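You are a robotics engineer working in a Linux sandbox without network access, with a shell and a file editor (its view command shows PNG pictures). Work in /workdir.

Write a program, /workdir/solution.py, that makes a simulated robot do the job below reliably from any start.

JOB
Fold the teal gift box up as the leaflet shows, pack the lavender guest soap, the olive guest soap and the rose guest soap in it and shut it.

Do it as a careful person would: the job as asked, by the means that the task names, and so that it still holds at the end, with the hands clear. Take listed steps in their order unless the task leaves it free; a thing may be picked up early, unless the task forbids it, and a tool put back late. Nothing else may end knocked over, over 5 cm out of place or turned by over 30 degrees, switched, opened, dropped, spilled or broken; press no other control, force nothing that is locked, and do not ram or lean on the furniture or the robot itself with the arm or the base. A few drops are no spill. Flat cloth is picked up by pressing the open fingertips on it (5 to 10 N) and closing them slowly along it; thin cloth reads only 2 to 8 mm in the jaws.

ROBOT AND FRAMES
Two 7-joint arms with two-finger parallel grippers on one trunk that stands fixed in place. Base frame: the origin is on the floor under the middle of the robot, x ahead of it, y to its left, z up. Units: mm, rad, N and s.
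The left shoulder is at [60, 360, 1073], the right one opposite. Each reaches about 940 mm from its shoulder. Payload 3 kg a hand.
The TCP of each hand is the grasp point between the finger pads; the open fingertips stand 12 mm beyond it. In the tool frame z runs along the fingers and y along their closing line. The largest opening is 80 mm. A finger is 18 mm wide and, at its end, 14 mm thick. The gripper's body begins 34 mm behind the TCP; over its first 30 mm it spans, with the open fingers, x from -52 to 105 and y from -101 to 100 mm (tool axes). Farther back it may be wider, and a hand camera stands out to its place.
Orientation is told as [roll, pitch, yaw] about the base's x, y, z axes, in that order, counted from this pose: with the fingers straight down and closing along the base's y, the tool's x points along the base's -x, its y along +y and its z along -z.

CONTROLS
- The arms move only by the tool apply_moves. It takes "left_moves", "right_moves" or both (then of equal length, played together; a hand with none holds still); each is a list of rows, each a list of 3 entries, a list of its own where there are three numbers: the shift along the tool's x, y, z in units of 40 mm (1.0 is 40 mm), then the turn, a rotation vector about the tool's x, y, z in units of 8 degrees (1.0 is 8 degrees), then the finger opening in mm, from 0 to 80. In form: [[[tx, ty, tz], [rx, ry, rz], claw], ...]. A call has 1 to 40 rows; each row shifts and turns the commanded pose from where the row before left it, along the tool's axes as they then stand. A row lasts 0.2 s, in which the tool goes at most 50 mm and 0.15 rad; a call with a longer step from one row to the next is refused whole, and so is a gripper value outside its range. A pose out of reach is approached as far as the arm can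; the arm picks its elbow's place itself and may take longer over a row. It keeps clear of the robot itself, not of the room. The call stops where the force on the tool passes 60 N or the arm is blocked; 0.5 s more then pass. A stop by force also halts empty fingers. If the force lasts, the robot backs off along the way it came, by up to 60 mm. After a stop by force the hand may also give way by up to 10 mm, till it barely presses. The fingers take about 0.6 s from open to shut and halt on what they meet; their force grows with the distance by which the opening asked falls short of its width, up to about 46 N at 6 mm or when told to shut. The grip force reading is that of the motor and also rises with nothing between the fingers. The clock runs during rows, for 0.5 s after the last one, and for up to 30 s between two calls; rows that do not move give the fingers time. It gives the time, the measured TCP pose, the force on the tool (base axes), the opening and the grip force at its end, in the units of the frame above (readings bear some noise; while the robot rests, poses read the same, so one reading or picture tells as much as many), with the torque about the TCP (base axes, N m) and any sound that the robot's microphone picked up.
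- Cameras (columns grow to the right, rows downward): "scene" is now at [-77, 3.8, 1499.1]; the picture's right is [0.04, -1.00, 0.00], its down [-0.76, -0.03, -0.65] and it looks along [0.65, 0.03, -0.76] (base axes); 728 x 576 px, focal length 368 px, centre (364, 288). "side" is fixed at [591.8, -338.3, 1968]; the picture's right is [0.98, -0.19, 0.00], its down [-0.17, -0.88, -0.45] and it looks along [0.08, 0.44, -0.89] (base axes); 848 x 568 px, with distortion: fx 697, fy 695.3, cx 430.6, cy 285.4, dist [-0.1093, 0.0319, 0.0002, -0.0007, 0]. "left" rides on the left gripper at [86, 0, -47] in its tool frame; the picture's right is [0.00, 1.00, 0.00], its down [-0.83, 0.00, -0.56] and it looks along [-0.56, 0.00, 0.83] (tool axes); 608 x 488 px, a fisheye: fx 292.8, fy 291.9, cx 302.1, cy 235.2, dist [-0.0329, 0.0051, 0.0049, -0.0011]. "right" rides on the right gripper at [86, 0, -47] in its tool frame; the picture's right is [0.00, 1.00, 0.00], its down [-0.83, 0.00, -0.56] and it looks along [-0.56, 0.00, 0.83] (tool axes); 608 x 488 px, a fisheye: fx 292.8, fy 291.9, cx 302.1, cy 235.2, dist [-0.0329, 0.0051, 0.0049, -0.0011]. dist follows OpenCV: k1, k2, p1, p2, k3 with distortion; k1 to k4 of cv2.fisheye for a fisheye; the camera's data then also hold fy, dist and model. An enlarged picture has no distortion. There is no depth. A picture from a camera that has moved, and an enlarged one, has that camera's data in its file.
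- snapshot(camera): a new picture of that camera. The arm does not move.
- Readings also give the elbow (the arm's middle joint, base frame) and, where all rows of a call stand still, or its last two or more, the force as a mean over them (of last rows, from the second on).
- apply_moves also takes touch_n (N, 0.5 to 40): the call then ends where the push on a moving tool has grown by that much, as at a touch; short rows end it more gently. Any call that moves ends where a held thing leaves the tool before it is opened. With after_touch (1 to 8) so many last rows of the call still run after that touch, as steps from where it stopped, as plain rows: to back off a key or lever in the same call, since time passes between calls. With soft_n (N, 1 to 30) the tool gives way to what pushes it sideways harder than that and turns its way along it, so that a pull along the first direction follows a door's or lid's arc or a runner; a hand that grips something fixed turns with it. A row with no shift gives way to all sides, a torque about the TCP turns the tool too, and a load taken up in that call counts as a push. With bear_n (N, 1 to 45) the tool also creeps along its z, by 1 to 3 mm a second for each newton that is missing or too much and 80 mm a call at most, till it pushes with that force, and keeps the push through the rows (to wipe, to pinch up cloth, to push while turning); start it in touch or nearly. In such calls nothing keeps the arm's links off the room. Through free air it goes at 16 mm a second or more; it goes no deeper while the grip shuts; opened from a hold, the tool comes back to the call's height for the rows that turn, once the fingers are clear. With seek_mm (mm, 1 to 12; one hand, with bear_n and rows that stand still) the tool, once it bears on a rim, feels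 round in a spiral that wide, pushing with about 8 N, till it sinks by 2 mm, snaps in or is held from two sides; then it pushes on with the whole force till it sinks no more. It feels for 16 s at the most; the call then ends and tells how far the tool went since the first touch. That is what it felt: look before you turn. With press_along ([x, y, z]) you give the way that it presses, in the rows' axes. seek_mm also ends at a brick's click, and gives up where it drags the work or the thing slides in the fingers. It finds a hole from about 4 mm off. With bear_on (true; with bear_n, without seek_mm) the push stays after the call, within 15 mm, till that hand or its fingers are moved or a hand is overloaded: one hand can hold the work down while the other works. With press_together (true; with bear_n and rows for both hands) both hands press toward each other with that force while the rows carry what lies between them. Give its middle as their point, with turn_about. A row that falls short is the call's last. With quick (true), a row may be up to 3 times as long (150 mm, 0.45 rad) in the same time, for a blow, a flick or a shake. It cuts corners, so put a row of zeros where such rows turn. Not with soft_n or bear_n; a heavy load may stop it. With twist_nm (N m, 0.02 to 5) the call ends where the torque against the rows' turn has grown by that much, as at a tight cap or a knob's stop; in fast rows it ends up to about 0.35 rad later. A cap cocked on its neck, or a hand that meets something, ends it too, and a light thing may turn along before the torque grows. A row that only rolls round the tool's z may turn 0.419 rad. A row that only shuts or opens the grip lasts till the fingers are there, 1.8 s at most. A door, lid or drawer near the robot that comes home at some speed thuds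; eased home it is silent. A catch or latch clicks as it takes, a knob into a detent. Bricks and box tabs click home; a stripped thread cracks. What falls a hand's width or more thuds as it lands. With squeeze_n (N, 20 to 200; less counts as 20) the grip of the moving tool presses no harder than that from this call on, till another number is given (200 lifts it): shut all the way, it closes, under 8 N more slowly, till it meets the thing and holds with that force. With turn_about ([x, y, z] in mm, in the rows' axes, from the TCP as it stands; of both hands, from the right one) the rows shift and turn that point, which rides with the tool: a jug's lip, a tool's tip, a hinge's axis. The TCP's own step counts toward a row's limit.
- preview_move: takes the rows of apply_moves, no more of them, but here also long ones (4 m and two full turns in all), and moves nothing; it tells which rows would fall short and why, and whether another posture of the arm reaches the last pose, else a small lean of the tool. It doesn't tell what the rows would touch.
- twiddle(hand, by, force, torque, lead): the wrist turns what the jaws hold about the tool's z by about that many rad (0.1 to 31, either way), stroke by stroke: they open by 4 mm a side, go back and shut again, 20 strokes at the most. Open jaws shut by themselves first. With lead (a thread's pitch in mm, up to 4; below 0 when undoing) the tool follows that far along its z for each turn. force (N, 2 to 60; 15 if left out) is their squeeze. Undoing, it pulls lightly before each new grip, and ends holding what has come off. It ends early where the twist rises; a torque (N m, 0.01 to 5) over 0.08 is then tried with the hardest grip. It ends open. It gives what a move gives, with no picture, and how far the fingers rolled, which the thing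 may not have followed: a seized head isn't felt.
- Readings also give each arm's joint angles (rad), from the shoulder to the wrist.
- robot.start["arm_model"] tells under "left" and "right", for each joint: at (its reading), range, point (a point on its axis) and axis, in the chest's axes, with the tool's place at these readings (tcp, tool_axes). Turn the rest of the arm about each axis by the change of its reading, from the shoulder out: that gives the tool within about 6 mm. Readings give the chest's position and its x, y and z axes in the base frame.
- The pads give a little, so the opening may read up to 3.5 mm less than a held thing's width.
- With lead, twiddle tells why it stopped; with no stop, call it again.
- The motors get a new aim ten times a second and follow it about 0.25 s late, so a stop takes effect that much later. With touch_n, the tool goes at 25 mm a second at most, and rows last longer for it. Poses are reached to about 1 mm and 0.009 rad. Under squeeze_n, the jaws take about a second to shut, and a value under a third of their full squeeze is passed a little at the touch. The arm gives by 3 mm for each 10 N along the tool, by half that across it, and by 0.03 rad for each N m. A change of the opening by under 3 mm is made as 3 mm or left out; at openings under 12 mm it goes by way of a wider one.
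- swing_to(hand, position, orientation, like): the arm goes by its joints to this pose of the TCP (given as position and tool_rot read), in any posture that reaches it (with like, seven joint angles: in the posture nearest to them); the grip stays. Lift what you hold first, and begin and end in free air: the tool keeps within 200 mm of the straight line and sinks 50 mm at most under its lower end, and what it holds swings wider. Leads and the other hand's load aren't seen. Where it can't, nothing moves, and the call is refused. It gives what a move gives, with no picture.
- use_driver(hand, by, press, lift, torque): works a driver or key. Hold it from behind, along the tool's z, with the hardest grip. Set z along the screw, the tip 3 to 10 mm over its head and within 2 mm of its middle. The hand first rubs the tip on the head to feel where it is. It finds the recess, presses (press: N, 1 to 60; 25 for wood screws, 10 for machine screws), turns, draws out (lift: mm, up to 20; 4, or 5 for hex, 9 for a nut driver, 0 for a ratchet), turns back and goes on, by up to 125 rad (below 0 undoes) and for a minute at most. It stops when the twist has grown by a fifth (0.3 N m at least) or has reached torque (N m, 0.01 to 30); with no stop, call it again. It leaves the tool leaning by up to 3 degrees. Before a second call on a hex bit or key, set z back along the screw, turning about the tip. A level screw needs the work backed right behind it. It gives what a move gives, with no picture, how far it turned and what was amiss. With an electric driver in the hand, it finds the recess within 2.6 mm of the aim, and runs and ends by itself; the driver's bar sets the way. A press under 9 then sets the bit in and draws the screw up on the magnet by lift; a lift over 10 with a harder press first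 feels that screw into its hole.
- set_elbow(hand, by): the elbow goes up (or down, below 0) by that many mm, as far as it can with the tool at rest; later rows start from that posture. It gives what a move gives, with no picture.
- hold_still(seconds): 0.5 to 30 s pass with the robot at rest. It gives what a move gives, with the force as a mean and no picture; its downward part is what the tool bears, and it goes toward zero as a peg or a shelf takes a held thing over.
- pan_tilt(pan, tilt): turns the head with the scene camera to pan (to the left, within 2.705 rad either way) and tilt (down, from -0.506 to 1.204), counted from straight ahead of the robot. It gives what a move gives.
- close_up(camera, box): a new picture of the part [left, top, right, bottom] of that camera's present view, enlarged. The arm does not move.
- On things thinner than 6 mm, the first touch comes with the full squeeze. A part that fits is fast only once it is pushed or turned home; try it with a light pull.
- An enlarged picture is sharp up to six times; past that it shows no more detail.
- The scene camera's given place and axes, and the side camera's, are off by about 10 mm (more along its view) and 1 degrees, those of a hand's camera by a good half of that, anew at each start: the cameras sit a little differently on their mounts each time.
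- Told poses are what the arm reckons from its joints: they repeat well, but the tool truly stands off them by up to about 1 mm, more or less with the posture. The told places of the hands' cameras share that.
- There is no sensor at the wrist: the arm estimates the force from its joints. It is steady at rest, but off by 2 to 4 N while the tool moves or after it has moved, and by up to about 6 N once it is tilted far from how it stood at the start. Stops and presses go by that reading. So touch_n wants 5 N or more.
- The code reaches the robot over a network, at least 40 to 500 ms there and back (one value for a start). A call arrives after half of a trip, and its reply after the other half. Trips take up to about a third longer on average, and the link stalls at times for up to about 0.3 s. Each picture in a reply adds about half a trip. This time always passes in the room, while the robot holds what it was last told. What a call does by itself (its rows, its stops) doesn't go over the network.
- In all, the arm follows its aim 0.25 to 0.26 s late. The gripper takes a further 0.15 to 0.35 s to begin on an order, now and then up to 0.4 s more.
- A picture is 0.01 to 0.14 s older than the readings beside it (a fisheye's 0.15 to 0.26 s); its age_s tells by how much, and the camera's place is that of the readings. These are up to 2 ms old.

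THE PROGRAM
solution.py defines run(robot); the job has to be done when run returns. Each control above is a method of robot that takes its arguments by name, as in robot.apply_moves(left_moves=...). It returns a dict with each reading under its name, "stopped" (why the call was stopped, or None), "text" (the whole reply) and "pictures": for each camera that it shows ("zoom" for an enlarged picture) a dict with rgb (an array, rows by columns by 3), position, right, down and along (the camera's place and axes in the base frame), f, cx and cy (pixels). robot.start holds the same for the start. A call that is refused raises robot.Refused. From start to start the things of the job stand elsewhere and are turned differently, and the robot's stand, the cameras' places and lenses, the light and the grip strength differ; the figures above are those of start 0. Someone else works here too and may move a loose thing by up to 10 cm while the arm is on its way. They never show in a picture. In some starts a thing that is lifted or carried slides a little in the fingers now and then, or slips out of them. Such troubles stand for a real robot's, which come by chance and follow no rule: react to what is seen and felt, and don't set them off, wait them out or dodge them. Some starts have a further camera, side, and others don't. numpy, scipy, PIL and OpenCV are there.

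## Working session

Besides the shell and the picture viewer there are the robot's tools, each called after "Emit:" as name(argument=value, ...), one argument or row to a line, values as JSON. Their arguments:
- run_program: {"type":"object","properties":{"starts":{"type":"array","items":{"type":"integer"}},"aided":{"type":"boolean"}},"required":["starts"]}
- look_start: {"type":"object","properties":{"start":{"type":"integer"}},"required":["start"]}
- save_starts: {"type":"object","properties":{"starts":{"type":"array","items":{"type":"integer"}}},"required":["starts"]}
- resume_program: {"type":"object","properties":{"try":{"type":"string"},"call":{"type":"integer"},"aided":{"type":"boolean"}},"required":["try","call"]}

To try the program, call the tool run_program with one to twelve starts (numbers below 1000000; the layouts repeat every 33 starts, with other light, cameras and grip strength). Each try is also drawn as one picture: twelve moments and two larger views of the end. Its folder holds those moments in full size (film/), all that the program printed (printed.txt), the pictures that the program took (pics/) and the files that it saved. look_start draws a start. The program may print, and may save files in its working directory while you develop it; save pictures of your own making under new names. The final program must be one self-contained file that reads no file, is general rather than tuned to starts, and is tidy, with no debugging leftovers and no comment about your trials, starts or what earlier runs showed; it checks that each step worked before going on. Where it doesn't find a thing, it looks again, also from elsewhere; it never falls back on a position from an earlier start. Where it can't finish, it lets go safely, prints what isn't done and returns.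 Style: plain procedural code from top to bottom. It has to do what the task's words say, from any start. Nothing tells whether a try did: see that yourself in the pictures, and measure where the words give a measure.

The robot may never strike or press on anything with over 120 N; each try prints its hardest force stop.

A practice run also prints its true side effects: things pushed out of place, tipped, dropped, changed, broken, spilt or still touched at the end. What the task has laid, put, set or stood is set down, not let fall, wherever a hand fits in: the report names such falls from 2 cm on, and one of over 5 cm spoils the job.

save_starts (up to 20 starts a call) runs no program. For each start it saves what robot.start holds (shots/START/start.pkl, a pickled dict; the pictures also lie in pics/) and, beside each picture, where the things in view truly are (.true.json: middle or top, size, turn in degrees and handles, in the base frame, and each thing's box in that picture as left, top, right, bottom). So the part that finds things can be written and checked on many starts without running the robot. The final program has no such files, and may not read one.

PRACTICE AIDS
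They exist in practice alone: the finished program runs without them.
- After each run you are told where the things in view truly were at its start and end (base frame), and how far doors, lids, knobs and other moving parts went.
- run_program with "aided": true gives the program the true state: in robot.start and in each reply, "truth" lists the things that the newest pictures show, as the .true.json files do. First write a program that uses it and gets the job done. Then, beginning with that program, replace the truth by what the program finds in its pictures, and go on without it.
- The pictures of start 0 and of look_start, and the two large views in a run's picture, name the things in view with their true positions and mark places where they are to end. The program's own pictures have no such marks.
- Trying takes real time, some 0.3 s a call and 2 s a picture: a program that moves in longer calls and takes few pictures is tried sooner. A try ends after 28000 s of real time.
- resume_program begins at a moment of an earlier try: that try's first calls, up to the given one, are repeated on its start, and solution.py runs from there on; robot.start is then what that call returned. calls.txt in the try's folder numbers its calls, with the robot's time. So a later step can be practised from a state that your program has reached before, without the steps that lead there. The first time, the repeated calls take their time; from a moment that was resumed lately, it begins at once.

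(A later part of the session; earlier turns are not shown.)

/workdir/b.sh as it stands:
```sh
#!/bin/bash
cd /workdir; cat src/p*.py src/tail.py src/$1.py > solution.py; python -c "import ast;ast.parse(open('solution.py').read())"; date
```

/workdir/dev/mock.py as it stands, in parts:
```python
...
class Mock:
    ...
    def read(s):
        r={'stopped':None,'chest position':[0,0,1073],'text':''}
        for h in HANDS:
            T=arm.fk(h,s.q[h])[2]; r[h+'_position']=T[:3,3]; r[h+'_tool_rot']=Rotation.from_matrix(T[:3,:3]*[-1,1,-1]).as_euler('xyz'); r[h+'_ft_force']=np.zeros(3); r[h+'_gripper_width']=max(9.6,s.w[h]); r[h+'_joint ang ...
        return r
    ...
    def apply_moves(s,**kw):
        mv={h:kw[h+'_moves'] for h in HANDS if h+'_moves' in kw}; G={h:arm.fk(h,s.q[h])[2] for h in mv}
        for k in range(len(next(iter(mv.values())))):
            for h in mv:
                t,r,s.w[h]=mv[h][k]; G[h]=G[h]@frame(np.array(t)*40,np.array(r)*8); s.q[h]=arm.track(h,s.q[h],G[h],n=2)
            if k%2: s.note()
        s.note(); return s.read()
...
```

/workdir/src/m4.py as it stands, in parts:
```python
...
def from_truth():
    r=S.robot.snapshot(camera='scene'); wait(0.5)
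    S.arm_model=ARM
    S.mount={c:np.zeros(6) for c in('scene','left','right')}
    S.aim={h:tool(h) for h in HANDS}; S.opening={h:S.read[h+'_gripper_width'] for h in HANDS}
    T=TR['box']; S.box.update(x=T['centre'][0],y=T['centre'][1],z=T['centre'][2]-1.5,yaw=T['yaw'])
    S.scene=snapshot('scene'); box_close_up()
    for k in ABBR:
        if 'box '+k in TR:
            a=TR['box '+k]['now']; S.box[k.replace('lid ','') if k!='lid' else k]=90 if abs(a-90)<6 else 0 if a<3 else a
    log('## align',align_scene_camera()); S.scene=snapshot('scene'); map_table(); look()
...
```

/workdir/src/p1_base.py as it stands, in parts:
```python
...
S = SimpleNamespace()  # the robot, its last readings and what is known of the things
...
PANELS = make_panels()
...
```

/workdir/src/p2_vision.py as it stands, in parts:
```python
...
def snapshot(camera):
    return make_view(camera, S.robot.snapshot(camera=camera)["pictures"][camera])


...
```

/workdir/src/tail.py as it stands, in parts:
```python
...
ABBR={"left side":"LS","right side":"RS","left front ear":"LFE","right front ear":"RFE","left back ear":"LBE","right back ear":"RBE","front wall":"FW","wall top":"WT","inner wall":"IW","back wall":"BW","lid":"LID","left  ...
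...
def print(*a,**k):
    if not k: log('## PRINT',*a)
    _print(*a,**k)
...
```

```bash
cd /workdir && python - <<'E'
s=open('src/m4.py').read()
s=s.replace("    for k in ABBR:","    S.box.update({name: 90 for name in PANELS if name.endswith(('side', 'ear', 'top', 'inner wall', 'front wall'))})\n    for k in ():")
open('src/m4.py','w').write(s)
E
./b.sh m4
```

```text
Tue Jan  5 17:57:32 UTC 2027
```

Emit:
resume_program(
  try="123_start1117",
  call=257,
  aided=true,
)

```text
start 1117: the program ran to its end; ended at 625 s after 56 calls; force stops 0; side effects: none; picture: runs/128_start1117/film.png
truly, at the start (base frame, mm): teal gift box middle [691.0, 135.0, 743.0], turned -40.0 degrees; lavender guest soap middle [661.0, -167.0, 762.0], turned 60.0 degrees; teal gift box inside top [692.0, 137.0, 744.0], turned -40.0 degrees; olive guest soap middle [600.0, -128.0, 762.0], turned 57.0 degrees; rose guest soap middle [540.0, -89.0, 762.0], turned 54.0 degrees; hand towel middle [591.0, -427.0, 1174.0], its own corners [[470.0, -423.0, 1046.0], [708.0, -444.0, 1048.0], [707.0, -421.0, 1056.0], [474.0, -412.0, 1057.0]], 6% lying open; teal gift box left front ear middle [542.0, 146.0, 743.0], turned to -0.0 degrees (shut 90.0, open 0.0); teal gift box left side middle [598.0, 213.0, 743.0], turned to 0.0 degrees (shut 90.0, open 0.0); teal gift box front wall middle [635.0, 70.0, 743.0], turned to -0.0 degrees (shut 90.0, open 0.0); teal gift box wall top middle [618.0, 49.0, 743.0], turned to -0.0 degrees (shut 90.0, open 0.0); teal gift box inner wall middle [600.0, 28.0, 743.0], turned to -0.0 degrees (shut 90.0, open 0.0); teal gift box left back ear middle [654.0, 278.0, 743.0], turned to 0.0 degrees (shut 90.0, open 0.0); soap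 drying board middle [600.0, -128.0, 746.0], turned 57.0 degrees; teal gift box back wall middle [746.0, 201.0, 743.0], turned to -0.0 degrees (shut 90.0, open 0.0); teal gift box left lid wing middle [716.0, 335.0, 743.0], turned to 0.0 degrees (shut 90.0, open 0.0); teal gift box right front ear middle [726.0, -9.0, 743.0], turned to -0.0 degrees (shut 90.0, open 0.0)
truly, at the end (base frame, mm): teal gift box middle [743.0, 267.0, 784.0], turned 105.0 degrees; lavender guest soap middle [661.0, -167.0, 762.0], turned 60.0 degrees; teal gift box inside top [741.0, 267.0, 784.0], turned 105.0 degrees; olive guest soap middle [600.0, -128.0, 762.0], turned 57.0 degrees; rose guest soap middle [540.0, -89.0, 762.0], turned 54.0 degrees; hand towel middle [591.0, -427.0, 1174.0], its own corners [[470.0, -423.0, 1046.0], [708.0, -444.0, 1048.0], [707.0, -421.0, 1056.0], [474.0, -412.0, 1057.0]], 6% lying open; teal gift box right lid wing middle [566.0, 333.0, 743.0], turned to 0.3 degrees (shut 90.0, open 0.0)
truly, parts that move: teal gift box left front ear turns from 90 (shut) to 0 (open) degrees: -0 at the start, -0 to 90 on the way, 89.6 at the end; teal gift box left side turns from 90 (shut) to 0 (open) degrees: 0 at the start, 0 to 89.4 on the way, 89.4 at the end; teal gift box front wall turns from 90 (shut) to 0 (open) degrees: -0 at the start, -0 to 90.5 on the way, 89.4 at the end; teal gift box wall top turns from 90 (shut) to 0 (open) degrees: -0 at the start, -0 to 91.9 on the way, 90.4 at the end; teal gift box inner wall turns from 90 (shut) to 0 (open) degrees: -0 at the start, -0 to 91.2 on the way, 88.8 at the end; teal gift box left back ear turns from 90 (shut) to 0 (open) degrees: 0 at the start, 0 to 90 on the way, 85.9 at the end; teal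 gift box back wall turns from 90 (shut) to 0 (open) degrees: -0 at the start, -0.2 to 90.5 on the way, 42 at the end; teal gift box left lid wing turns from 90 (shut) to 0 (open) degrees: 0 at the start, 0 to 0.2 on the way, 0.2 at the end
The box is folded, packed and shut.
```

```bash
cd /workdir; cut -c1-200 runs/128_start1117/log.txt | head -90
```

```text
258 t0 from_truth LS=89 LBE=86 LID=0 LW=0 FL=0 box=(560,152,743,-5,0) lave=(661,-167,762,60,0) oliv=(600,-128,762,57,0) rose=(540,-89,762,54,0) towel=(470,-423,1046,708,-444,1048,707,-421,1056,474,-41
259 t542 from_truth/wait
260 t542 from_truth/snapshot
261 t542 from_truth/box_close_up/close_up
262 t542 align_scene_camera/box_close_up/close_up
## align True
263 t542 from_truth/snapshot
264 t542 ook/look/match_box/box_close_up/close_up
## look 0.99/0.99 264 t542 [560. 152.  -5.] err [ 0.  0.  0. -0.] 
265 t546 fold_back_wall/take_tray/travel L [-142.7  161.5  224.2] F [-1 -1  1] g40.0 LFE=90 RBE=89 WT=90 IW=89 BW=0
266 t548 fold_back_wall/take_tray/travel/swing swing left [-0.8  0.7  1.3  2.2 -0.9  0.9  1. ] RS=89 FW=89
267 t550 fold_back_wall/take_tray/travel L [ -1.7 -58.1  69.7] F [0 1 0] g40.0 soap=(600,-128,746,57,0)
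268 t550 fold_back_wall/take_tray/travel
    [89.4, 89.9, 89.3]
269 t552 fold_back_wall/take_tray L [  0.5 -57.9  29.9] F [-1  0  0] g40.0
270 t552 fold_back_wall/take_tray
    [89.4, 89.9, 89.3]
271 t553 fold_back_wall/take_tray/grip L [  0.5 -57.8  30. ] F [-1  0  0] g9.5 IW=91 box=(560,154,743,-5,0)
272 t553 fold_back_wall/take_tray/grip RW=0
    [89.5, 89.8, 90.7]
273 t559 fold_back_wall/carry_tray L [  0.8  94.8 121.5] F [ 2 -2  4] g9.5 LBE=90 BW=90 box=(566,217,804,-5,91)
274 t559 fold_back_wall/carry_tray
    [90.5, 89.7, 90.9]
275 t563 fold_back_wall/wait
276 t569 fold_back_wall/carry_tray L [ -1.1 -58.9  30.9] F [-1  0  8] g9.5 LBE=86 WT=89 BW=41 box=(559,153,743,-5,0)
277 t569 fold_back_wall/carry_tray
    [89.5, 89.3, 91.2]
278 t570 fold_back_wall/leave_tray/grip L [ -1.3 -59.   30.9] F [ 0 -1  0] g39.6 WT=88
279 t570 fold_back_wall/leave_tray/grip
    [89.4, 88.0, 91.1]
280 t572 fold_back_wall/leave_tray L [ -0.8 -56.9  72. ] F [-1 -1  0] g39.6
281 t572 fold_back_wall/leave_tray
    [89.4, 88.0, 91.1]
282 t574 ack_wall/leave_tray/press_on/travel/rise L [ -0.5 -57.  188.7] F [-1 -2 -1] g39.6
283 t575 old_back_wall/leave_tray/press_on/travel L [  0.3 -56.4  63.1] F [ 0 -1  2] g0.0
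284 t575 old_back_wall/leave_tray/press_on/travel
    [89.4, 88.0, 91.1]
285 t578 back_wall/leave_tray/press_on/touch_down L [  0.8 -56.3  51.8] F [-1  0  0] g0.0 touch
286 t578 back_wall/leave_tray/press_on/touch_down
    [89.4, 88.1, 91.1]
287 t580 fold_back_wall/leave_tray/press_on/bear L [  2.8 -57.6  50.9] F [-6  1 30] g0.0 WT=91 IW=88 box=(561,151,743,-5,0)
288 t580 fold_back_wall/leave_tray/press_on/bear
    [89.4, 90.9, 88.2]
289 t585 fold_back_wall/leave_tray/wait
290 t586 leave_tray/look/look/match_box/park/rise L [ -0.2 -55.6  57.1] F [0 1 0] g0.0 WT=92 IW=87 box=(558,153,743,-5,0)
291 t586 leave_tray/look/look/match_box/park/rise
    [89.4, 91.9, 87.2]
292 t589 leave_tray/look/look/match_box/park/rise L [ -0.2 -56.2 238.1] F [ 0 -1 -1] g0.0
293 t593 eave_tray/look/look/match_box/park/swing swing left [-1.9  1.   2.1  2.6 -0.8  1.3  0.8]
294 t595 ave_tray/look/look/match_box/park/travel L [-237.6  309.1  307.1] F [ 0 -1 -1] g0.0
295 t595 ook/look/match_box/box_close_up/close_up
## look 0.99/0.99 295 t595 [558. 152.  -5.] err [-0.1 -0.7  0.  -0.4] BW=40/40
## done 10 fold_back_wall 295 t595
296 t598 bring_tray/take_tray/travel L [-143.5  161.2  257.3] F [-2 -1  1] g40.0
297 t603 bring_tray/take_tray/travel/swing swing left [-1.   0.7  1.6  2.2 -0.8  1.1 -2.2]
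298 t604 bring_tray/take_tray/travel L [ -1.  -59.1  69.1] F [-1  0  0] g40.0
299 t604 bring_tray/take_tray/travel RFE=90
    [89.4, 91.9, 87.2]
300 t607 bring_tray/take_tray L [  0.2 -57.9  30.5] F [-1  0  0] g40.0
301 t607 bring_tray/take_tray
    [89.4, 91.9, 87.2]
302 t608 bring_tray/take_tray/grip L [  0.3 -57.8  30.6] F [-1  0  0] g9.5 IW=89
303 t608 bring_tray/take_tray/grip
    [89.5, 91.9, 88.6]
304 t615 bring_tray/carry_tray L [  0.9  -7.2 103.3] F [0 1 0] g9.5 box=(743,267,784,105,42)
305 t615 bring_tray/carry_tray
    [89.9, 91.9, 88.7]
306 t616 bring_tray/leave_tray/grip L [  1.   -7.3 102. ] F [0 1 0] g39.6 WT=90
307 t616 bring_tray/leave_tray/grip
    [89.4, 90.4, 88.8]
308 t618 bring_tray/leave_tray L [  0.4  23.4 136.5] F [0 0 0] g39.6
309 t618 bring_tray/leave_tray
    [89.4, 90.4, 88.8]
310 t619 leave_tray/look/look/match_box/park/rise L [  0.1  23.9 221.1] F [0 0 0] g39.6
311 t622 eave_tray/look/look/match_box/park/swing swing left [-1.8  0.9  1.9  2.4 -0.9  1.3  0.6]
312 t624 ave_tray/look/look/match_box/park/travel L [308.6 341.  305.8] F [0 1 0] g39.6
313 t624 ook/look/match_box/box_close_up/close_up
## look 1.00/1.00 tip1 313 t624 [758. 272. 105.] err [-1.1  0.6  0.7  0.3] 
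## done 11 bring_tray 313 t624
## PRINT The box is folded, packed and shut.
```

```bash
cd /workdir && cat > solution.py <<'E'
import numpy as np
def run(robot):
    def truth(r):
        return [(t['name'].replace('teal gift box','box'),np.round(t['centre']).tolist(),t.get('yaw'),t.get('tilt'),round(t.get('now') or 0,1)) for t in r.get('truth') or [] if any(w in t['name'] for w in ('inner','wall top','front wall')) or t['name']=='teal gift box']
    def show(r):
        print(r['left_position'],r['left_tool_rot'],r['left_gripper_width'],r['left_ft_force'],(r['stopped'] or '')[:60],r.get('heard'),truth(robot.snapshot(camera='left')))
    show(robot.start)
    show(robot.apply_moves(left_moves=[[[0,0,-0.28],[0,0,0],40]]*4))
    show(robot.apply_moves(left_moves=[[[0,0,-0.5],[0,0,0],40]]*4))
E
```

```text
(no output)
```

Emit:
resume_program(
  try="123_start1117",
  call=266,
  aided=true,
)

```text
start 1117: the program ran to its end; ended at 571 s after 5 calls; force stops 0; side effects: none; picture: runs/129_start1117/film.png
truly, at the start (base frame, mm): teal gift box middle [691.0, 135.0, 743.0], turned -40.0 degrees; lavender guest soap middle [661.0, -167.0, 762.0], turned 60.0 degrees; teal gift box inside top [692.0, 137.0, 744.0], turned -40.0 degrees; olive guest soap middle [600.0, -128.0, 762.0], turned 57.0 degrees; rose guest soap middle [540.0, -89.0, 762.0], turned 54.0 degrees; hand towel middle [591.0, -427.0, 1174.0], its own corners [[470.0, -423.0, 1046.0], [708.0, -444.0, 1048.0], [707.0, -421.0, 1056.0], [474.0, -412.0, 1057.0]], 6% lying open; teal gift box left front ear middle [542.0, 146.0, 743.0], turned to -0.0 degrees (shut 90.0, open 0.0); teal gift box left side middle [598.0, 213.0, 743.0], turned to 0.0 degrees (shut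 90.0, open 0.0); teal gift box front wall middle [635.0, 70.0, 743.0], turned to -0.0 degrees (shut 90.0, open 0.0); teal gift box wall top middle [618.0, 49.0, 743.0], turned to -0.0 degrees (shut 90.0, open 0.0); teal gift box inner wall middle [600.0, 28.0, 743.0], turned to -0.0 degrees (shut 90.0, open 0.0); teal gift box left back ear middle [654.0, 278.0, 743.0], turned to 0.0 degrees (shut 90.0, open 0.0); soap drying board middle [600.0, -128.0, 746.0], turned 57.0 degrees; teal gift box back wall middle [746.0, 201.0, 743.0], turned to -0.0 degrees (shut 90.0, open 0.0); teal gift box left lid wing middle [716.0, 335.0, 743.0], turned to 0.0 degrees (shut 90.0, open 0.0); teal gift box right front ear middle [726.0, -9.0, 743.0], turned to -0.0 degrees (shut 90.0, open 0.0)
truly, at the end (base frame, mm): teal gift box middle [561.0, 153.0, 743.0], turned -5.0 degrees; lavender guest soap middle [661.0, -167.0, 762.0], turned 60.0 degrees; teal gift box inside top [561.0, 154.0, 744.0], turned -5.0 degrees; olive guest soap middle [600.0, -128.0, 762.0], turned 57.0 degrees; rose guest soap middle [540.0, -89.0, 762.0], turned 54.0 degrees; teal gift box wall top middle [556.0, 94.0, 791.0], turned to 87.8 degrees (shut 90.0, open 0.0); teal gift box inner wall middle [556.0, 98.0, 767.0], turned to 91.4 degrees (shut 90.0, open 0.0); teal gift box front wall middle [556.0, 91.0, 767.0], turned to 89.4 degrees (shut 90.0, open 0.0); teal gift box right side middle [657.0, 144.0, 767.0], turned to 89.2 degrees (shut 90.0, open 0.0); teal gift box left side middle [464.0, 161.0, 767.0], turned to 89.2 degrees (shut 90.0, open 0.0); teal gift box right back ear middle [636.0, 205.0, 767.0], turned to 88.3 degrees (shut 90.0, open 0.0); teal gift box left back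 ear middle [497.0, 219.0, 767.0], turned to 86.0 degrees (shut 90.0, open 0.0); teal gift box back wall middle [568.0, 232.0, 758.0], turned to 40.1 degrees (shut 90.0, open 0.0); teal gift box lid middle [573.0, 294.0, 810.0], turned to -0.3 degrees (shut 90.0, open 0.0); teal gift box right lid wing middle [683.0, 287.0, 812.0], turned to 0.3 degrees (shut 90.0, open 0.0); teal gift box left lid wing middle [464.0, 306.0, 812.0], turned to 0.3 degrees (shut 90.0, open 0.0)
truly, parts that move: teal gift box left front ear turns from 90 (shut) to 0 (open) degrees: -0 at the start, -0 to 89.6 on the way, 89.6 at the end; teal gift box left side turns from 90 (shut) to 0 (open) degrees: 0 at the start, 0 to 89.2 on the way, 89.2 at the end; teal gift box front wall turns from 90 (shut) to 0 (open) degrees: -0 at the start, -0 to 90.5 on the way, 89.4 at the end; teal gift box wall top turns from 90 (shut) to 0 (open) degrees: -0 at the start, -0 to 89.9 on the way, 87.8 at the end; teal gift box inner wall turns from 90 (shut) to 0 (open) degrees: -0 at the start, -0 to 91.6 on the way, 91.4 at the end; teal gift box left back ear turns from 90 (shut) to 0 (open) degrees: 0 at the start, 0 to 89.9 on the way, 86 at the end; teal gift box back wall turns from 90 (shut) to 0 (open) degrees: -0 at the start, -0.1 to 90.4 on the way, 40.1 at the end; teal gift box left lid wing turns from 90 (shut) to 0 (open) degrees: 0 at the start, 0 to 0.3 on the way, 0.3 at the end
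[556.9, 93.4, 783.8] [0.007, -0.002, -0.087] 39.6 [-1.5, -1.6, -0.2]  None [('box', [561.0, 153.0, 743.0], -5.0, 0, 0), ('box wall top', [556.0, 94.0, 791.0], None, None, 87.8), ('box inner wall', [556.0, 98.0, 767.0], None, None, 91.4), ('box front wall', [556.0, 91.0, 767.0], None, None, 89.4)]
[555.8, 93.8, 825.5] [0.007, -0.002, -0.086] 39.6 [0.5, 0.5, -0.1]  None [('box', [561.0, 153.0, 743.0], -5.0, 0, 0), ('box wall top', [556.0, 94.0, 791.0], None, None, 87.8), ('box inner wall', [556.0, 98.0, 767.0], None, None, 91.4), ('box front wall', [556.0, 91.0, 767.0], None, None, 89.4)]
[556.4, 93.5, 906.8] [0.005, -0.002, -0.087] 39.6 [0.7, -0.3, -0.6]  None [('box', [561.0, 153.0, 743.0], -5.0, 0, 0), ('box wall top', [556.0, 94.0, 791.0], None, None, 87.8), ('box inner wall', [556.0, 98.0, 767.0], None, None, 91.4), ('box front wall', [556.0, 91.0, 767.0], None, None, 89.4)]
```

```bash
cd /workdir && cat > solution.py <<'E'
import numpy as np
def run(robot):
    def truth(r):
        return [(t['name'].replace('teal gift box','box'),np.round(t['centre']).tolist(),t.get('yaw'),t.get('tilt'),round(t.get('now') or 0,1)) for t in r.get('truth') or [] if any(w in t['name'] for w in ('inner','wall top','front wall')) or t['name']=='teal gift box']
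    def show(r):
        print(r['left_position'],r['left_tool_rot'],r['left_gripper_width'],r['left_ft_force'],(r['stopped'] or '')[:160],r.get('heard'),truth(robot.snapshot(camera='left')))
    show(robot.start)
E
```

```text
(no output)
```

Emit:
resume_program(
  try="123_start1117",
  call=271,
  aided=true,
)

```text
start 1117: the program ran to its end; ended at 576 s after 1 calls; force stops 0; side effects: gift box roll is still touched; picture: runs/130_start1117/film.png
truly, at the start (base frame, mm): teal gift box middle [691.0, 135.0, 743.0], turned -40.0 degrees; lavender guest soap middle [661.0, -167.0, 762.0], turned 60.0 degrees; teal gift box inside top [692.0, 137.0, 744.0], turned -40.0 degrees; olive guest soap middle [600.0, -128.0, 762.0], turned 57.0 degrees; rose guest soap middle [540.0, -89.0, 762.0], turned 54.0 degrees; hand towel middle [591.0, -427.0, 1174.0], its own corners [[470.0, -423.0, 1046.0], [708.0, -444.0, 1048.0], [707.0, -421.0, 1056.0], [474.0, -412.0, 1057.0]], 6% lying open; teal gift box left front ear middle [542.0, 146.0, 743.0], turned to -0.0 degrees (shut 90.0, open 0.0); teal gift box left side middle [598.0, 213.0, 743.0], turned to 0.0 degrees (shut 90.0, open 0.0); teal gift box front wall middle [635.0, 70.0, 743.0], turned to -0.0 degrees (shut 90.0, open 0.0); teal gift box wall top middle [618.0, 49.0, 743.0], turned to -0.0 degrees (shut 90.0, open 0.0); teal gift box inner wall middle [600.0, 28.0, 743.0], turned to -0.0 degrees (shut 90.0, open 0.0); teal gift box left back ear middle [654.0, 278.0, 743.0], turned to 0.0 degrees (shut 90.0, open 0.0); soap drying board middle [600.0, -128.0, 746.0], turned 57.0 degrees; teal gift box back wall middle [746.0, 201.0, 743.0], turned to -0.0 degrees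 (shut 90.0, open 0.0); teal gift box left lid wing middle [716.0, 335.0, 743.0], turned to 0.0 degrees (shut 90.0, open 0.0); teal gift box right front ear middle [726.0, -9.0, 743.0], turned to -0.0 degrees (shut 90.0, open 0.0)
truly, at the end (base frame, mm): teal gift box middle [561.0, 152.0, 743.0], turned -5.0 degrees; lavender guest soap middle [661.0, -167.0, 762.0], turned 60.0 degrees; teal gift box inside top [561.0, 154.0, 744.0], turned -5.0 degrees; olive guest soap middle [600.0, -128.0, 762.0], turned 57.0 degrees; rose guest soap middle [540.0, -89.0, 762.0], turned 54.0 degrees; teal gift box wall top middle [556.0, 94.0, 791.0], turned to 87.8 degrees (shut 90.0, open 0.0); teal gift box inner wall middle [556.0, 98.0, 767.0], turned to 91.4 degrees (shut 90.0, open 0.0); teal gift box front wall middle [556.0, 91.0, 767.0], turned to 89.4 degrees (shut 90.0, open 0.0); teal gift box left front ear middle [489.0, 100.0, 767.0], turned to 89.6 degrees (shut 90.0, open 0.0); teal gift box right side middle [657.0, 144.0, 767.0], turned to 89.2 degrees (shut 90.0, open 0.0); teal gift box left side middle [464.0, 161.0, 767.0], turned to 89.2 degrees (shut 90.0, open 0.0); teal gift box right back ear middle [636.0, 205.0, 767.0], turned to 88.3 degrees (shut 90.0, open 0.0); teal gift box left back ear middle [496.0, 218.0, 767.0], turned to 86.0 degrees (shut 90.0, open 0.0); teal gift box back wall middle [568.0, 232.0, 758.0], turned to 40.1 degrees (shut 90.0, open 0.0); teal gift box lid middle [573.0, 294.0, 810.0], turned to -0.3 degrees (shut 90.0, open 0.0); teal gift box right lid wing middle [682.0, 286.0, 812.0], turned to 0.3 degrees (shut 90.0, open 0.0)
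truly, parts that move: teal gift box left front ear turns from 90 (shut) to 0 (open) degrees: -0 at the start, -0 to 89.6 on the way, 89.6 at the end; teal gift box left side turns from 90 (shut) to 0 (open) degrees: 0 at the start, 0 to 89.2 on the way, 89.2 at the end; teal gift box front wall turns from 90 (shut) to 0 (open) degrees: -0 at the start, -0 to 89.4 on the way, 89.4 at the end; teal gift box wall top turns from 90 (shut) to 0 (open) degrees: -0 at the start, -0 to 87.8 on the way, 87.8 at the end; teal gift box inner wall turns from 90 (shut) to 0 (open) degrees: -0 at the start, -0 to 91.4 on the way, 91.4 at the end; teal gift box left back ear turns from 90 (shut) to 0 (open) degrees: 0 at the start, 0 to 86 on the way, 86 at the end; teal gift box back wall turns from 90 (shut) to 0 (open) degrees: -0 at the start, -0 to 40.1 on the way, 40.1 at the end; teal gift box left lid wing turns from 90 (shut) to 0 (open) degrees: 0 at the start, 0 to 0.3 on the way, 0.3 at the end
[557.1, 94.3, 805.3] [-0.002, -0.004, -0.086] 0.0 [-0.4, 0.3, -0.4] stopped in row 12 (left hand): the force on the tool changed by as much as was asked; the commanded pose now lies on the row's line, as far along as the tool go None [('box', [561.0, 152.0, 743.0], -5.0, 0, 0), ('box wall top', [556.0, 94.0, 791.0], None, None, 87.8), ('box inner wall', [556.0, 98.0, 767.0], None, None, 91.4), ('box front wall', [556.0, 91.0, 767.0], None, None, 89.4)]
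```

Emit:
resume_program(
  try="123_start1117",
  call=273,
  aided=true,
)

```text
start 1117: the program ran to its end; ended at 583 s after 1 calls; force stops 0; side effects: gift box roll is still touched; picture: runs/131_start1117/film.png
truly, at the start (base frame, mm): teal gift box middle [691.0, 135.0, 743.0], turned -40.0 degrees; lavender guest soap middle [661.0, -167.0, 762.0], turned 60.0 degrees; teal gift box inside top [692.0, 137.0, 744.0], turned -40.0 degrees; olive guest soap middle [600.0, -128.0, 762.0], turned 57.0 degrees; rose guest soap middle [540.0, -89.0, 762.0], turned 54.0 degrees; hand towel middle [591.0, -427.0, 1174.0], its own corners [[470.0, -423.0, 1046.0], [708.0, -444.0, 1048.0], [707.0, -421.0, 1056.0], [474.0, -412.0, 1057.0]], 6% lying open; teal gift box left front ear middle [542.0, 146.0, 743.0], turned to -0.0 degrees (shut 90.0, open 0.0); teal gift box left side middle [598.0, 213.0, 743.0], turned to 0.0 degrees (shut 90.0, open 0.0); teal gift box front wall middle [635.0, 70.0, 743.0], turned to -0.0 degrees (shut 90.0, open 0.0); teal gift box wall top middle [618.0, 49.0, 743.0], turned to -0.0 degrees (shut 90.0, open 0.0); teal gift box inner wall middle [600.0, 28.0, 743.0], turned to -0.0 degrees (shut 90.0, open 0.0); teal gift box left back ear middle [654.0, 278.0, 743.0], turned to 0.0 degrees (shut 90.0, open 0.0); soap drying board middle [600.0, -128.0, 746.0], turned 57.0 degrees; teal gift box back wall middle [746.0, 201.0, 743.0], turned to -0.0 degrees (shut 90.0, open 0.0); teal gift box left lid wing middle [716.0, 335.0, 743.0], turned to 0.0 degrees (shut 90.0, open 0.0); teal gift box right front ear middle [726.0, -9.0, 743.0], turned to -0.0 degrees (shut 90.0, open 0.0)
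truly, at the end (base frame, mm): teal gift box middle [563.0, 151.0, 743.0], turned -5.0 degrees; lavender guest soap middle [661.0, -167.0, 762.0], turned 60.0 degrees; teal gift box inside top [563.0, 153.0, 744.0], turned -5.0 degrees; olive guest soap middle [600.0, -128.0, 762.0], turned 57.0 degrees; rose guest soap middle [540.0, -89.0, 762.0], turned 54.0 degrees; teal gift box wall top middle [558.0, 93.0, 791.0], turned to 90.6 degrees (shut 90.0, open 0.0); teal gift box inner wall middle [558.0, 97.0, 767.0], turned to 88.6 degrees (shut 90.0, open 0.0); teal gift box front wall middle [558.0, 89.0, 767.0], turned to 89.4 degrees (shut 90.0, open 0.0); teal gift box left front ear middle [491.0, 99.0, 767.0], turned to 89.6 degrees (shut 90.0, open 0.0); teal gift box right side middle [660.0, 143.0, 767.0], turned to 89.2 degrees (shut 90.0, open 0.0); teal gift box left side middle [467.0, 159.0, 767.0], turned to 89.2 degrees (shut 90.0, open 0.0); teal gift box right back ear middle [638.0, 204.0, 767.0], turned to 88.3 degrees (shut 90.0, open 0.0); teal gift box left back ear middle [499.0, 217.0, 767.0], turned to 86.0 degrees (shut 90.0, open 0.0); teal gift box back wall middle [570.0, 231.0, 758.0], turned to 40.1 degrees (shut 90.0, open 0.0); teal gift box lid middle [575.0, 292.0, 810.0], turned to -0.3 degrees (shut 90.0, open 0.0); teal gift box right lid wing middle [685.0, 285.0, 812.0], turned to 0.3 degrees (shut 90.0, open 0.0)
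truly, parts that move: teal gift box left front ear turns from 90 (shut) to 0 (open) degrees: -0 at the start, -0 to 89.6 on the way, 89.6 at the end; teal gift box left side turns from 90 (shut) to 0 (open) degrees: 0 at the start, 0 to 89.2 on the way, 89.2 at the end; teal gift box front wall turns from 90 (shut) to 0 (open) degrees: -0 at the start, -0 to 89.4 on the way, 89.4 at the end; teal gift box wall top turns from 90 (shut) to 0 (open) degrees: -0 at the start, -0 to 90.6 on the way, 90.6 at the end; teal gift box inner wall turns from 90 (shut) to 0 (open) degrees: -0 at the start, -0 to 91.4 on the way, 88.6 at the end; teal gift box left back ear turns from 90 (shut) to 0 (open) degrees: 0 at the start, 0 to 86 on the way, 86 at the end; teal gift box back wall turns from 90 (shut) to 0 (open) degrees: -0 at the start, -0 to 40.1 on the way, 40.1 at the end; teal gift box left lid wing turns from 90 (shut) to 0 (open) degrees: 0 at the start, 0 to 0 on the way, 0 at the end
[559.1, 93.3, 804.6] [-0.005, -0.012, -0.087] 0.0 [-3.6, 1.7, 29.5]  None [('box', [563.0, 151.0, 743.0], -5.0, 0, 0), ('box wall top', [558.0, 93.0, 791.0], None, None, 90.6), ('box inner wall', [558.0, 97.0, 767.0], None, None, 88.6), ('box front wall', [558.0, 89.0, 767.0], None, None, 89.4)]
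```

Emit:
resume_program(
  try="123_start1117",
  call=274,
  aided=true,
)

```text
start 1117: the program ran to its end; ended at 584 s after 1 calls; force stops 0; side effects: none; picture: runs/132_start1117/film.png
truly, at the start (base frame, mm): teal gift box middle [691.0, 135.0, 743.0], turned -40.0 degrees; lavender guest soap middle [661.0, -167.0, 762.0], turned 60.0 degrees; teal gift box inside top [692.0, 137.0, 744.0], turned -40.0 degrees; olive guest soap middle [600.0, -128.0, 762.0], turned 57.0 degrees; rose guest soap middle [540.0, -89.0, 762.0], turned 54.0 degrees; hand towel middle [591.0, -427.0, 1174.0], its own corners [[470.0, -423.0, 1046.0], [708.0, -444.0, 1048.0], [707.0, -421.0, 1056.0], [474.0, -412.0, 1057.0]], 6% lying open; teal gift box left front ear middle [542.0, 146.0, 743.0], turned to -0.0 degrees (shut 90.0, open 0.0); teal gift box left side middle [598.0, 213.0, 743.0], turned to 0.0 degrees (shut 90.0, open 0.0); teal gift box front wall middle [635.0, 70.0, 743.0], turned to -0.0 degrees (shut 90.0, open 0.0); teal gift box wall top middle [618.0, 49.0, 743.0], turned to -0.0 degrees (shut 90.0, open 0.0); teal gift box inner wall middle [600.0, 28.0, 743.0], turned to -0.0 degrees (shut 90.0, open 0.0); teal gift box left back ear middle [654.0, 278.0, 743.0], turned to 0.0 degrees (shut 90.0, open 0.0); soap drying board middle [600.0, -128.0, 746.0], turned 57.0 degrees; teal gift box back wall middle [746.0, 201.0, 743.0], turned to -0.0 degrees (shut 90.0, open 0.0); teal gift box left lid wing middle [716.0, 335.0, 743.0], turned to 0.0 degrees (shut 90.0, open 0.0); teal gift box right front ear middle [726.0, -9.0, 743.0], turned to -0.0 degrees (shut 90.0, open 0.0)
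truly, at the end (base frame, mm): teal gift box middle [560.0, 152.0, 743.0], turned -4.0 degrees; lavender guest soap middle [661.0, -167.0, 762.0], turned 60.0 degrees; teal gift box inside top [560.0, 154.0, 744.0], turned -4.0 degrees; olive guest soap middle [600.0, -128.0, 762.0], turned 57.0 degrees; rose guest soap middle [540.0, -89.0, 762.0], turned 54.0 degrees; teal gift box wall top middle [555.0, 94.0, 791.0], turned to 91.2 degrees (shut 90.0, open 0.0); teal gift box inner wall middle [555.0, 98.0, 767.0], turned to 87.9 degrees (shut 90.0, open 0.0); teal gift box front wall middle [555.0, 91.0, 767.0], turned to 89.4 degrees (shut 90.0, open 0.0); teal gift box left front ear middle [488.0, 99.0, 767.0], turned to 89.6 degrees (shut 90.0, open 0.0); teal gift box right side middle [656.0, 145.0, 767.0], turned to 89.3 degrees (shut 90.0, open 0.0); teal gift box left side middle [463.0, 160.0, 767.0], turned to 89.3 degrees (shut 90.0, open 0.0); teal gift box right back ear middle [634.0, 206.0, 767.0], turned to 88.3 degrees (shut 90.0, open 0.0); teal gift box left back ear middle [495.0, 218.0, 767.0], turned to 86.0 degrees (shut 90.0, open 0.0); teal gift box back wall middle [566.0, 232.0, 758.0], turned to 40.0 degrees (shut 90.0, open 0.0); teal gift box lid middle [571.0, 294.0, 810.0], turned to -0.3 degrees (shut 90.0, open 0.0); teal gift box right lid wing middle [680.0, 287.0, 811.0], turned to 0.3 degrees (shut 90.0, open 0.0)
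truly, parts that move: teal gift box left front ear turns from 90 (shut) to 0 (open) degrees: -0 at the start, -0 to 89.6 on the way, 89.6 at the end; teal gift box left side turns from 90 (shut) to 0 (open) degrees: 0 at the start, 0 to 89.3 on the way, 89.3 at the end; teal gift box front wall turns from 90 (shut) to 0 (open) degrees: -0 at the start, -0 to 89.4 on the way, 89.4 at the end; teal gift box wall top turns from 90 (shut) to 0 (open) degrees: -0 at the start, -0 to 91.2 on the way, 91.2 at the end; teal gift box inner wall turns from 90 (shut) to 0 (open) degrees: -0 at the start, -0 to 91.4 on the way, 87.9 at the end; teal gift box left back ear turns from 90 (shut) to 0 (open) degrees: 0 at the start, 0 to 86 on the way, 86 at the end; teal gift box back wall turns from 90 (shut) to 0 (open) degrees: -0 at the start, -0 to 40.1 on the way, 40 at the end; teal gift box left lid wing turns from 90 (shut) to 0 (open) degrees: 0 at the start, 0 to 0 on the way, 0 at the end
[556.7, 94.5, 809.6] [0.0, 0.0, -0.079] 0.0 [-0.6, 0.5, -1.1]  None [('box', [560.0, 152.0, 743.0], -4.0, 0, 0), ('box wall top', [555.0, 94.0, 791.0], None, None, 91.2), ('box inner wall', [555.0, 98.0, 767.0], None, None, 87.9), ('box front wall', [555.0, 91.0, 767.0], None, None, 89.4)]
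```

Emit:
resume_program(
  try="123_start1117",
  call=275,
  aided=true,
)

```text
start 1117: the program ran to its end; ended at 586 s after 1 calls; force stops 0; side effects: none; picture: runs/133_start1117/film.png
truly, at the start (base frame, mm): teal gift box middle [691.0, 135.0, 743.0], turned -40.0 degrees; lavender guest soap middle [661.0, -167.0, 762.0], turned 60.0 degrees; teal gift box inside top [692.0, 137.0, 744.0], turned -40.0 degrees; olive guest soap middle [600.0, -128.0, 762.0], turned 57.0 degrees; rose guest soap middle [540.0, -89.0, 762.0], turned 54.0 degrees; hand towel middle [591.0, -427.0, 1174.0], its own corners [[470.0, -423.0, 1046.0], [708.0, -444.0, 1048.0], [707.0, -421.0, 1056.0], [474.0, -412.0, 1057.0]], 6% lying open; teal gift box left front ear middle [542.0, 146.0, 743.0], turned to -0.0 degrees (shut 90.0, open 0.0); teal gift box left side middle [598.0, 213.0, 743.0], turned to 0.0 degrees (shut 90.0, open 0.0); teal gift box front wall middle [635.0, 70.0, 743.0], turned to -0.0 degrees (shut 90.0, open 0.0); teal gift box wall top middle [618.0, 49.0, 743.0], turned to -0.0 degrees (shut 90.0, open 0.0); teal gift box inner wall middle [600.0, 28.0, 743.0], turned to -0.0 degrees (shut 90.0, open 0.0); teal gift box left back ear middle [654.0, 278.0, 743.0], turned to 0.0 degrees (shut 90.0, open 0.0); soap drying board middle [600.0, -128.0, 746.0], turned 57.0 degrees; teal gift box back wall middle [746.0, 201.0, 743.0], turned to -0.0 degrees (shut 90.0, open 0.0); teal gift box left lid wing middle [716.0, 335.0, 743.0], turned to 0.0 degrees (shut 90.0, open 0.0); teal gift box right front ear middle [726.0, -9.0, 743.0], turned to -0.0 degrees (shut 90.0, open 0.0)
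truly, at the end (base frame, mm): teal gift box middle [560.0, 152.0, 743.0], turned -4.0 degrees; lavender guest soap middle [661.0, -167.0, 762.0], turned 60.0 degrees; teal gift box inside top [560.0, 154.0, 744.0], turned -4.0 degrees; olive guest soap middle [600.0, -128.0, 762.0], turned 57.0 degrees; rose guest soap middle [540.0, -89.0, 762.0], turned 54.0 degrees; teal gift box wall top middle [555.0, 94.0, 791.0], turned to 91.2 degrees (shut 90.0, open 0.0); teal gift box inner wall middle [555.0, 98.0, 767.0], turned to 87.9 degrees (shut 90.0, open 0.0); teal gift box front wall middle [555.0, 91.0, 767.0], turned to 89.4 degrees (shut 90.0, open 0.0); teal gift box right side middle [656.0, 145.0, 767.0], turned to 89.3 degrees (shut 90.0, open 0.0); teal gift box left side middle [463.0, 160.0, 767.0], turned to 89.3 degrees (shut 90.0, open 0.0); teal gift box right back ear middle [634.0, 206.0, 767.0], turned to 88.3 degrees (shut 90.0, open 0.0); teal gift box left back ear middle [495.0, 218.0, 767.0], turned to 86.0 degrees (shut 90.0, open 0.0); teal gift box lid middle [571.0, 294.0, 810.0], turned to -0.3 degrees (shut 90.0, open 0.0); teal gift box back wall middle [566.0, 232.0, 758.0], turned to 40.0 degrees (shut 90.0, open 0.0); teal gift box lid flap middle [575.0, 352.0, 858.0], turned to 0.0 degrees (shut 90.0, open 0.0); teal gift box right lid wing middle [680.0, 287.0, 811.0], turned to 0.3 degrees (shut 90.0, open 0.0)
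truly, parts that move: teal gift box left front ear turns from 90 (shut) to 0 (open) degrees: -0 at the start, -0 to 89.6 on the way, 89.6 at the end; teal gift box left side turns from 90 (shut) to 0 (open) degrees: 0 at the start, 0 to 89.3 on the way, 89.3 at the end; teal gift box front wall turns from 90 (shut) to 0 (open) degrees: -0 at the start, -0 to 89.4 on the way, 89.4 at the end; teal gift box wall top turns from 90 (shut) to 0 (open) degrees: -0 at the start, -0 to 91.2 on the way, 91.2 at the end; teal gift box inner wall turns from 90 (shut) to 0 (open) degrees: -0 at the start, -0 to 91.4 on the way, 87.9 at the end; teal gift box left back ear turns from 90 (shut) to 0 (open) degrees: 0 at the start, 0 to 86 on the way, 86 at the end; teal gift box back wall turns from 90 (shut) to 0 (open) degrees: -0 at the start, -0 to 40.1 on the way, 40 at the end; teal gift box left lid wing turns from 90 (shut) to 0 (open) degrees: 0 at the start, 0 to 0 on the way, 0 at the end
[557.7, 94.1, 992.5] [0.0, -0.002, -0.079] 0.0 [0.6, 1.7, -0.5]  None [('box', [560.0, 152.0, 743.0], -4.0, 0, 0), ('box wall top', [555.0, 94.0, 791.0], None, None, 91.2), ('box inner wall', [555.0, 98.0, 767.0], None, None, 87.9), ('box front wall', [555.0, 91.0, 767.0], None, None, 89.4)]
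```

Emit:
resume_program(
  try="123_start1117",
  call=276,
  aided=true,
)

```text
start 1117: the program ran to its end; ended at 590 s after 1 calls; force stops 0; side effects: none; picture: runs/134_start1117/film.png
truly, at the start (base frame, mm): teal gift box middle [691.0, 135.0, 743.0], turned -40.0 degrees; lavender guest soap middle [661.0, -167.0, 762.0], turned 60.0 degrees; teal gift box inside top [692.0, 137.0, 744.0], turned -40.0 degrees; olive guest soap middle [600.0, -128.0, 762.0], turned 57.0 degrees; rose guest soap middle [540.0, -89.0, 762.0], turned 54.0 degrees; hand towel middle [591.0, -427.0, 1174.0], its own corners [[470.0, -423.0, 1046.0], [708.0, -444.0, 1048.0], [707.0, -421.0, 1056.0], [474.0, -412.0, 1057.0]], 6% lying open; teal gift box left front ear middle [542.0, 146.0, 743.0], turned to -0.0 degrees (shut 90.0, open 0.0); teal gift box left side middle [598.0, 213.0, 743.0], turned to 0.0 degrees (shut 90.0, open 0.0); teal gift box front wall middle [635.0, 70.0, 743.0], turned to -0.0 degrees (shut 90.0, open 0.0); teal gift box wall top middle [618.0, 49.0, 743.0], turned to -0.0 degrees (shut 90.0, open 0.0); teal gift box inner wall middle [600.0, 28.0, 743.0], turned to -0.0 degrees (shut 90.0, open 0.0); teal gift box left back ear middle [654.0, 278.0, 743.0], turned to 0.0 degrees (shut 90.0, open 0.0); soap drying board middle [600.0, -128.0, 746.0], turned 57.0 degrees; teal gift box back wall middle [746.0, 201.0, 743.0], turned to -0.0 degrees (shut 90.0, open 0.0); teal gift box left lid wing middle [716.0, 335.0, 743.0], turned to 0.0 degrees (shut 90.0, open 0.0); teal gift box right front ear middle [726.0, -9.0, 743.0], turned to -0.0 degrees (shut 90.0, open 0.0)
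truly, at the end (base frame, mm): teal gift box middle [560.0, 152.0, 743.0], turned -4.0 degrees; lavender guest soap middle [661.0, -167.0, 762.0], turned 60.0 degrees; teal gift box inside top [560.0, 154.0, 744.0], turned -4.0 degrees; olive guest soap middle [600.0, -128.0, 762.0], turned 57.0 degrees; rose guest soap middle [540.0, -89.0, 762.0], turned 54.0 degrees; teal gift box left lid wing middle [462.0, 304.0, 811.0], turned to 0.3 degrees (shut 90.0, open 0.0); teal gift box lid flap middle [575.0, 352.0, 858.0], turned to 0.0 degrees (shut 90.0, open 0.0); teal gift box lid middle [571.0, 294.0, 810.0], turned to -0.3 degrees (shut 90.0, open 0.0); teal gift box left back ear middle [495.0, 218.0, 767.0], turned to 86.0 degrees (shut 90.0, open 0.0); hand towel middle [591.0, -427.0, 1174.0], its own corners [[470.0, -423.0, 1046.0], [708.0, -444.0, 1048.0], [707.0, -421.0, 1056.0], [474.0, -412.0, 1057.0]], 6% lying open; teal gift box left side middle [463.0, 160.0, 767.0], turned to 89.3 degrees (shut 90.0, open 0.0); teal gift box back wall middle [566.0, 232.0, 758.0], turned to 40.0 degrees (shut 90.0, open 0.0); teal gift box right lid wing middle [680.0, 287.0, 811.0], turned to 0.3 degrees (shut 90.0, open 0.0); teal gift box right back ear middle [634.0, 206.0, 767.0], turned to 88.3 degrees (shut 90.0, open 0.0); teal gift box wall top middle [555.0, 94.0, 791.0], turned to 91.2 degrees (shut 90.0, open 0.0); teal gift box inner wall middle [555.0, 98.0, 767.0], turned to 87.9 degrees (shut 90.0, open 0.0)
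truly, parts that move: teal gift box left front ear turns from 90 (shut) to 0 (open) degrees: -0 at the start, -0 to 89.6 on the way, 89.6 at the end; teal gift box left side turns from 90 (shut) to 0 (open) degrees: 0 at the start, 0 to 89.3 on the way, 89.3 at the end; teal gift box front wall turns from 90 (shut) to 0 (open) degrees: -0 at the start, -0 to 89.4 on the way, 89.4 at the end; teal gift box wall top turns from 90 (shut) to 0 (open) degrees: -0 at the start, -0 to 91.2 on the way, 91.2 at the end; teal gift box inner wall turns from 90 (shut) to 0 (open) degrees: -0 at the start, -0 to 91.4 on the way, 87.9 at the end; teal gift box left back ear turns from 90 (shut) to 0 (open) degrees: 0 at the start, 0 to 86 on the way, 86 at the end; teal gift box back wall turns from 90 (shut) to 0 (open) degrees: -0 at the start, -0 to 40.1 on the way, 40 at the end; teal gift box left lid wing turns from 90 (shut) to 0 (open) degrees: 0 at the start, 0 to 0.3 on the way, 0.3 at the end
[433.5, 326.0, 1033.1] [0.0, -0.002, 0.002] 0.0 [-0.1, -0.5, -1.9]  None [('box', [560.0, 152.0, 743.0], -4.0, 0, 0), ('box wall top', [555.0, 94.0, 791.0], None, None, 91.2), ('box inner wall', [555.0, 98.0, 767.0], None, None, 87.9)]
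```

Emit:
resume_program(
  try="123_start1117",
  call=279,
  aided=true,
)

```text
start 1117: the program ran to its end; ended at 594 s after 1 calls; force stops 0; side effects: none; picture: runs/135_start1117/film.png
truly, at the start (base frame, mm): teal gift box middle [691.0, 135.0, 743.0], turned -40.0 degrees; lavender guest soap middle [661.0, -167.0, 762.0], turned 60.0 degrees; teal gift box inside top [692.0, 137.0, 744.0], turned -40.0 degrees; olive guest soap middle [600.0, -128.0, 762.0], turned 57.0 degrees; rose guest soap middle [540.0, -89.0, 762.0], turned 54.0 degrees; hand towel middle [591.0, -427.0, 1174.0], its own corners [[470.0, -423.0, 1046.0], [708.0, -444.0, 1048.0], [707.0, -421.0, 1056.0], [474.0, -412.0, 1057.0]], 6% lying open; teal gift box left front ear middle [542.0, 146.0, 743.0], turned to -0.0 degrees (shut 90.0, open 0.0); teal gift box left side middle [598.0, 213.0, 743.0], turned to 0.0 degrees (shut 90.0, open 0.0); teal gift box front wall middle [635.0, 70.0, 743.0], turned to -0.0 degrees (shut 90.0, open 0.0); teal gift box wall top middle [618.0, 49.0, 743.0], turned to -0.0 degrees (shut 90.0, open 0.0); teal gift box inner wall middle [600.0, 28.0, 743.0], turned to -0.0 degrees (shut 90.0, open 0.0); teal gift box left back ear middle [654.0, 278.0, 743.0], turned to 0.0 degrees (shut 90.0, open 0.0); soap drying board middle [600.0, -128.0, 746.0], turned 57.0 degrees; teal gift box back wall middle [746.0, 201.0, 743.0], turned to -0.0 degrees (shut 90.0, open 0.0); teal gift box left lid wing middle [716.0, 335.0, 743.0], turned to 0.0 degrees (shut 90.0, open 0.0); teal gift box right front ear middle [726.0, -9.0, 743.0], turned to -0.0 degrees (shut 90.0, open 0.0)
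truly, at the end (base frame, mm): teal gift box middle [560.0, 152.0, 743.0], turned -4.0 degrees; lavender guest soap middle [661.0, -167.0, 762.0], turned 60.0 degrees; teal gift box inside top [560.0, 154.0, 744.0], turned -4.0 degrees; olive guest soap middle [600.0, -128.0, 762.0], turned 57.0 degrees; rose guest soap middle [540.0, -89.0, 762.0], turned 54.0 degrees; hand towel middle [591.0, -427.0, 1174.0], its own corners [[470.0, -423.0, 1046.0], [708.0, -444.0, 1048.0], [707.0, -421.0, 1056.0], [474.0, -412.0, 1057.0]], 6% lying open; teal gift box left lid wing middle [462.0, 304.0, 811.0], turned to 0.3 degrees (shut 90.0, open 0.0); teal gift box lid flap middle [575.0, 352.0, 858.0], turned to 0.0 degrees (shut 90.0, open 0.0); teal gift box lid middle [571.0, 294.0, 810.0], turned to -0.3 degrees (shut 90.0, open 0.0); teal gift box left back ear middle [495.0, 218.0, 767.0], turned to 86.0 degrees (shut 90.0, open 0.0); teal gift box back wall middle [566.0, 232.0, 758.0], turned to 40.0 degrees (shut 90.0, open 0.0); teal gift box left side middle [463.0, 160.0, 767.0], turned to 89.3 degrees (shut 90.0, open 0.0)
truly, parts that move: teal gift box left front ear turns from 90 (shut) to 0 (open) degrees: -0 at the start, -0 to -0 on the way, -0 at the end; teal gift box left side turns from 90 (shut) to 0 (open) degrees: 0 at the start, 0 to 89.3 on the way, 89.3 at the end; teal gift box front wall turns from 90 (shut) to 0 (open) degrees: -0 at the start, -0 to -0 on the way, -0 at the end; teal gift box wall top turns from 90 (shut) to 0 (open) degrees: -0 at the start, -0 to 91.2 on the way, 91.2 at the end; teal gift box inner wall turns from 90 (shut) to 0 (open) degrees: -0 at the start, -0 to 87.9 on the way, 87.9 at the end; teal gift box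 left back ear turns from 90 (shut) to 0 (open) degrees: 0 at the start, 0 to 86 on the way, 86 at the end; teal gift box back wall turns from 90 (shut) to 0 (open) degrees: -0 at the start, -0 to 40 on the way, 40 at the end; teal gift box left lid wing turns from 90 (shut) to 0 (open) degrees: 0 at the start, 0 to 0.3 on the way, 0.3 at the end
[350.2, 480.4, 1059.4] [0.0, 0.0, -0.004] 0.0 [-0.7, 1.0, 0.4]  None [('box', [560.0, 152.0, 743.0], -4.0, 0, 0)]
```

```bash
cd /workdir && cat > solution.py <<'E'
def run(robot):
    r=robot.start
    print(r['clock'],r['left_position'],r['left_tool_rot'],r['left_gripper_width'],r['left_grasp_force'],r['left_ft_force'],(r['stopped'] or '')[:160],r.get('heard'))
    robot.snapshot(camera='left')
E
for d in 122_start1103 122_start1104 123_start1117; do grep -n hold_still runs/$d/calls.txt | sed -n 5,7p | tr '\n' ' '; echo; done; cat runs/129_start1117/calls.txt | tail -12
```

```text
233:233 521.0 s hold_still 245:245 551.7 s hold_still 253:253 574.7 s hold_still 
260:260 551.4 s hold_still 272:272 580.0 s hold_still 280:280 602.2 s hold_still 
252:252 533.5 s hold_still 264:264 560.1 s hold_still 273:273 581.9 s hold_still 
260 547.3 s apply_moves
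261 549.5 s apply_moves
262 550.7 s apply_moves
263 556.5 s apply_moves
264 560.1 s hold_still
265 565.9 s apply_moves
266 567.5 s apply_moves
267 567.6 s snapshot
268 569.0 s apply_moves
269 569.1 s snapshot
270 570.5 s apply_moves
271 570.6 s snapshot
```

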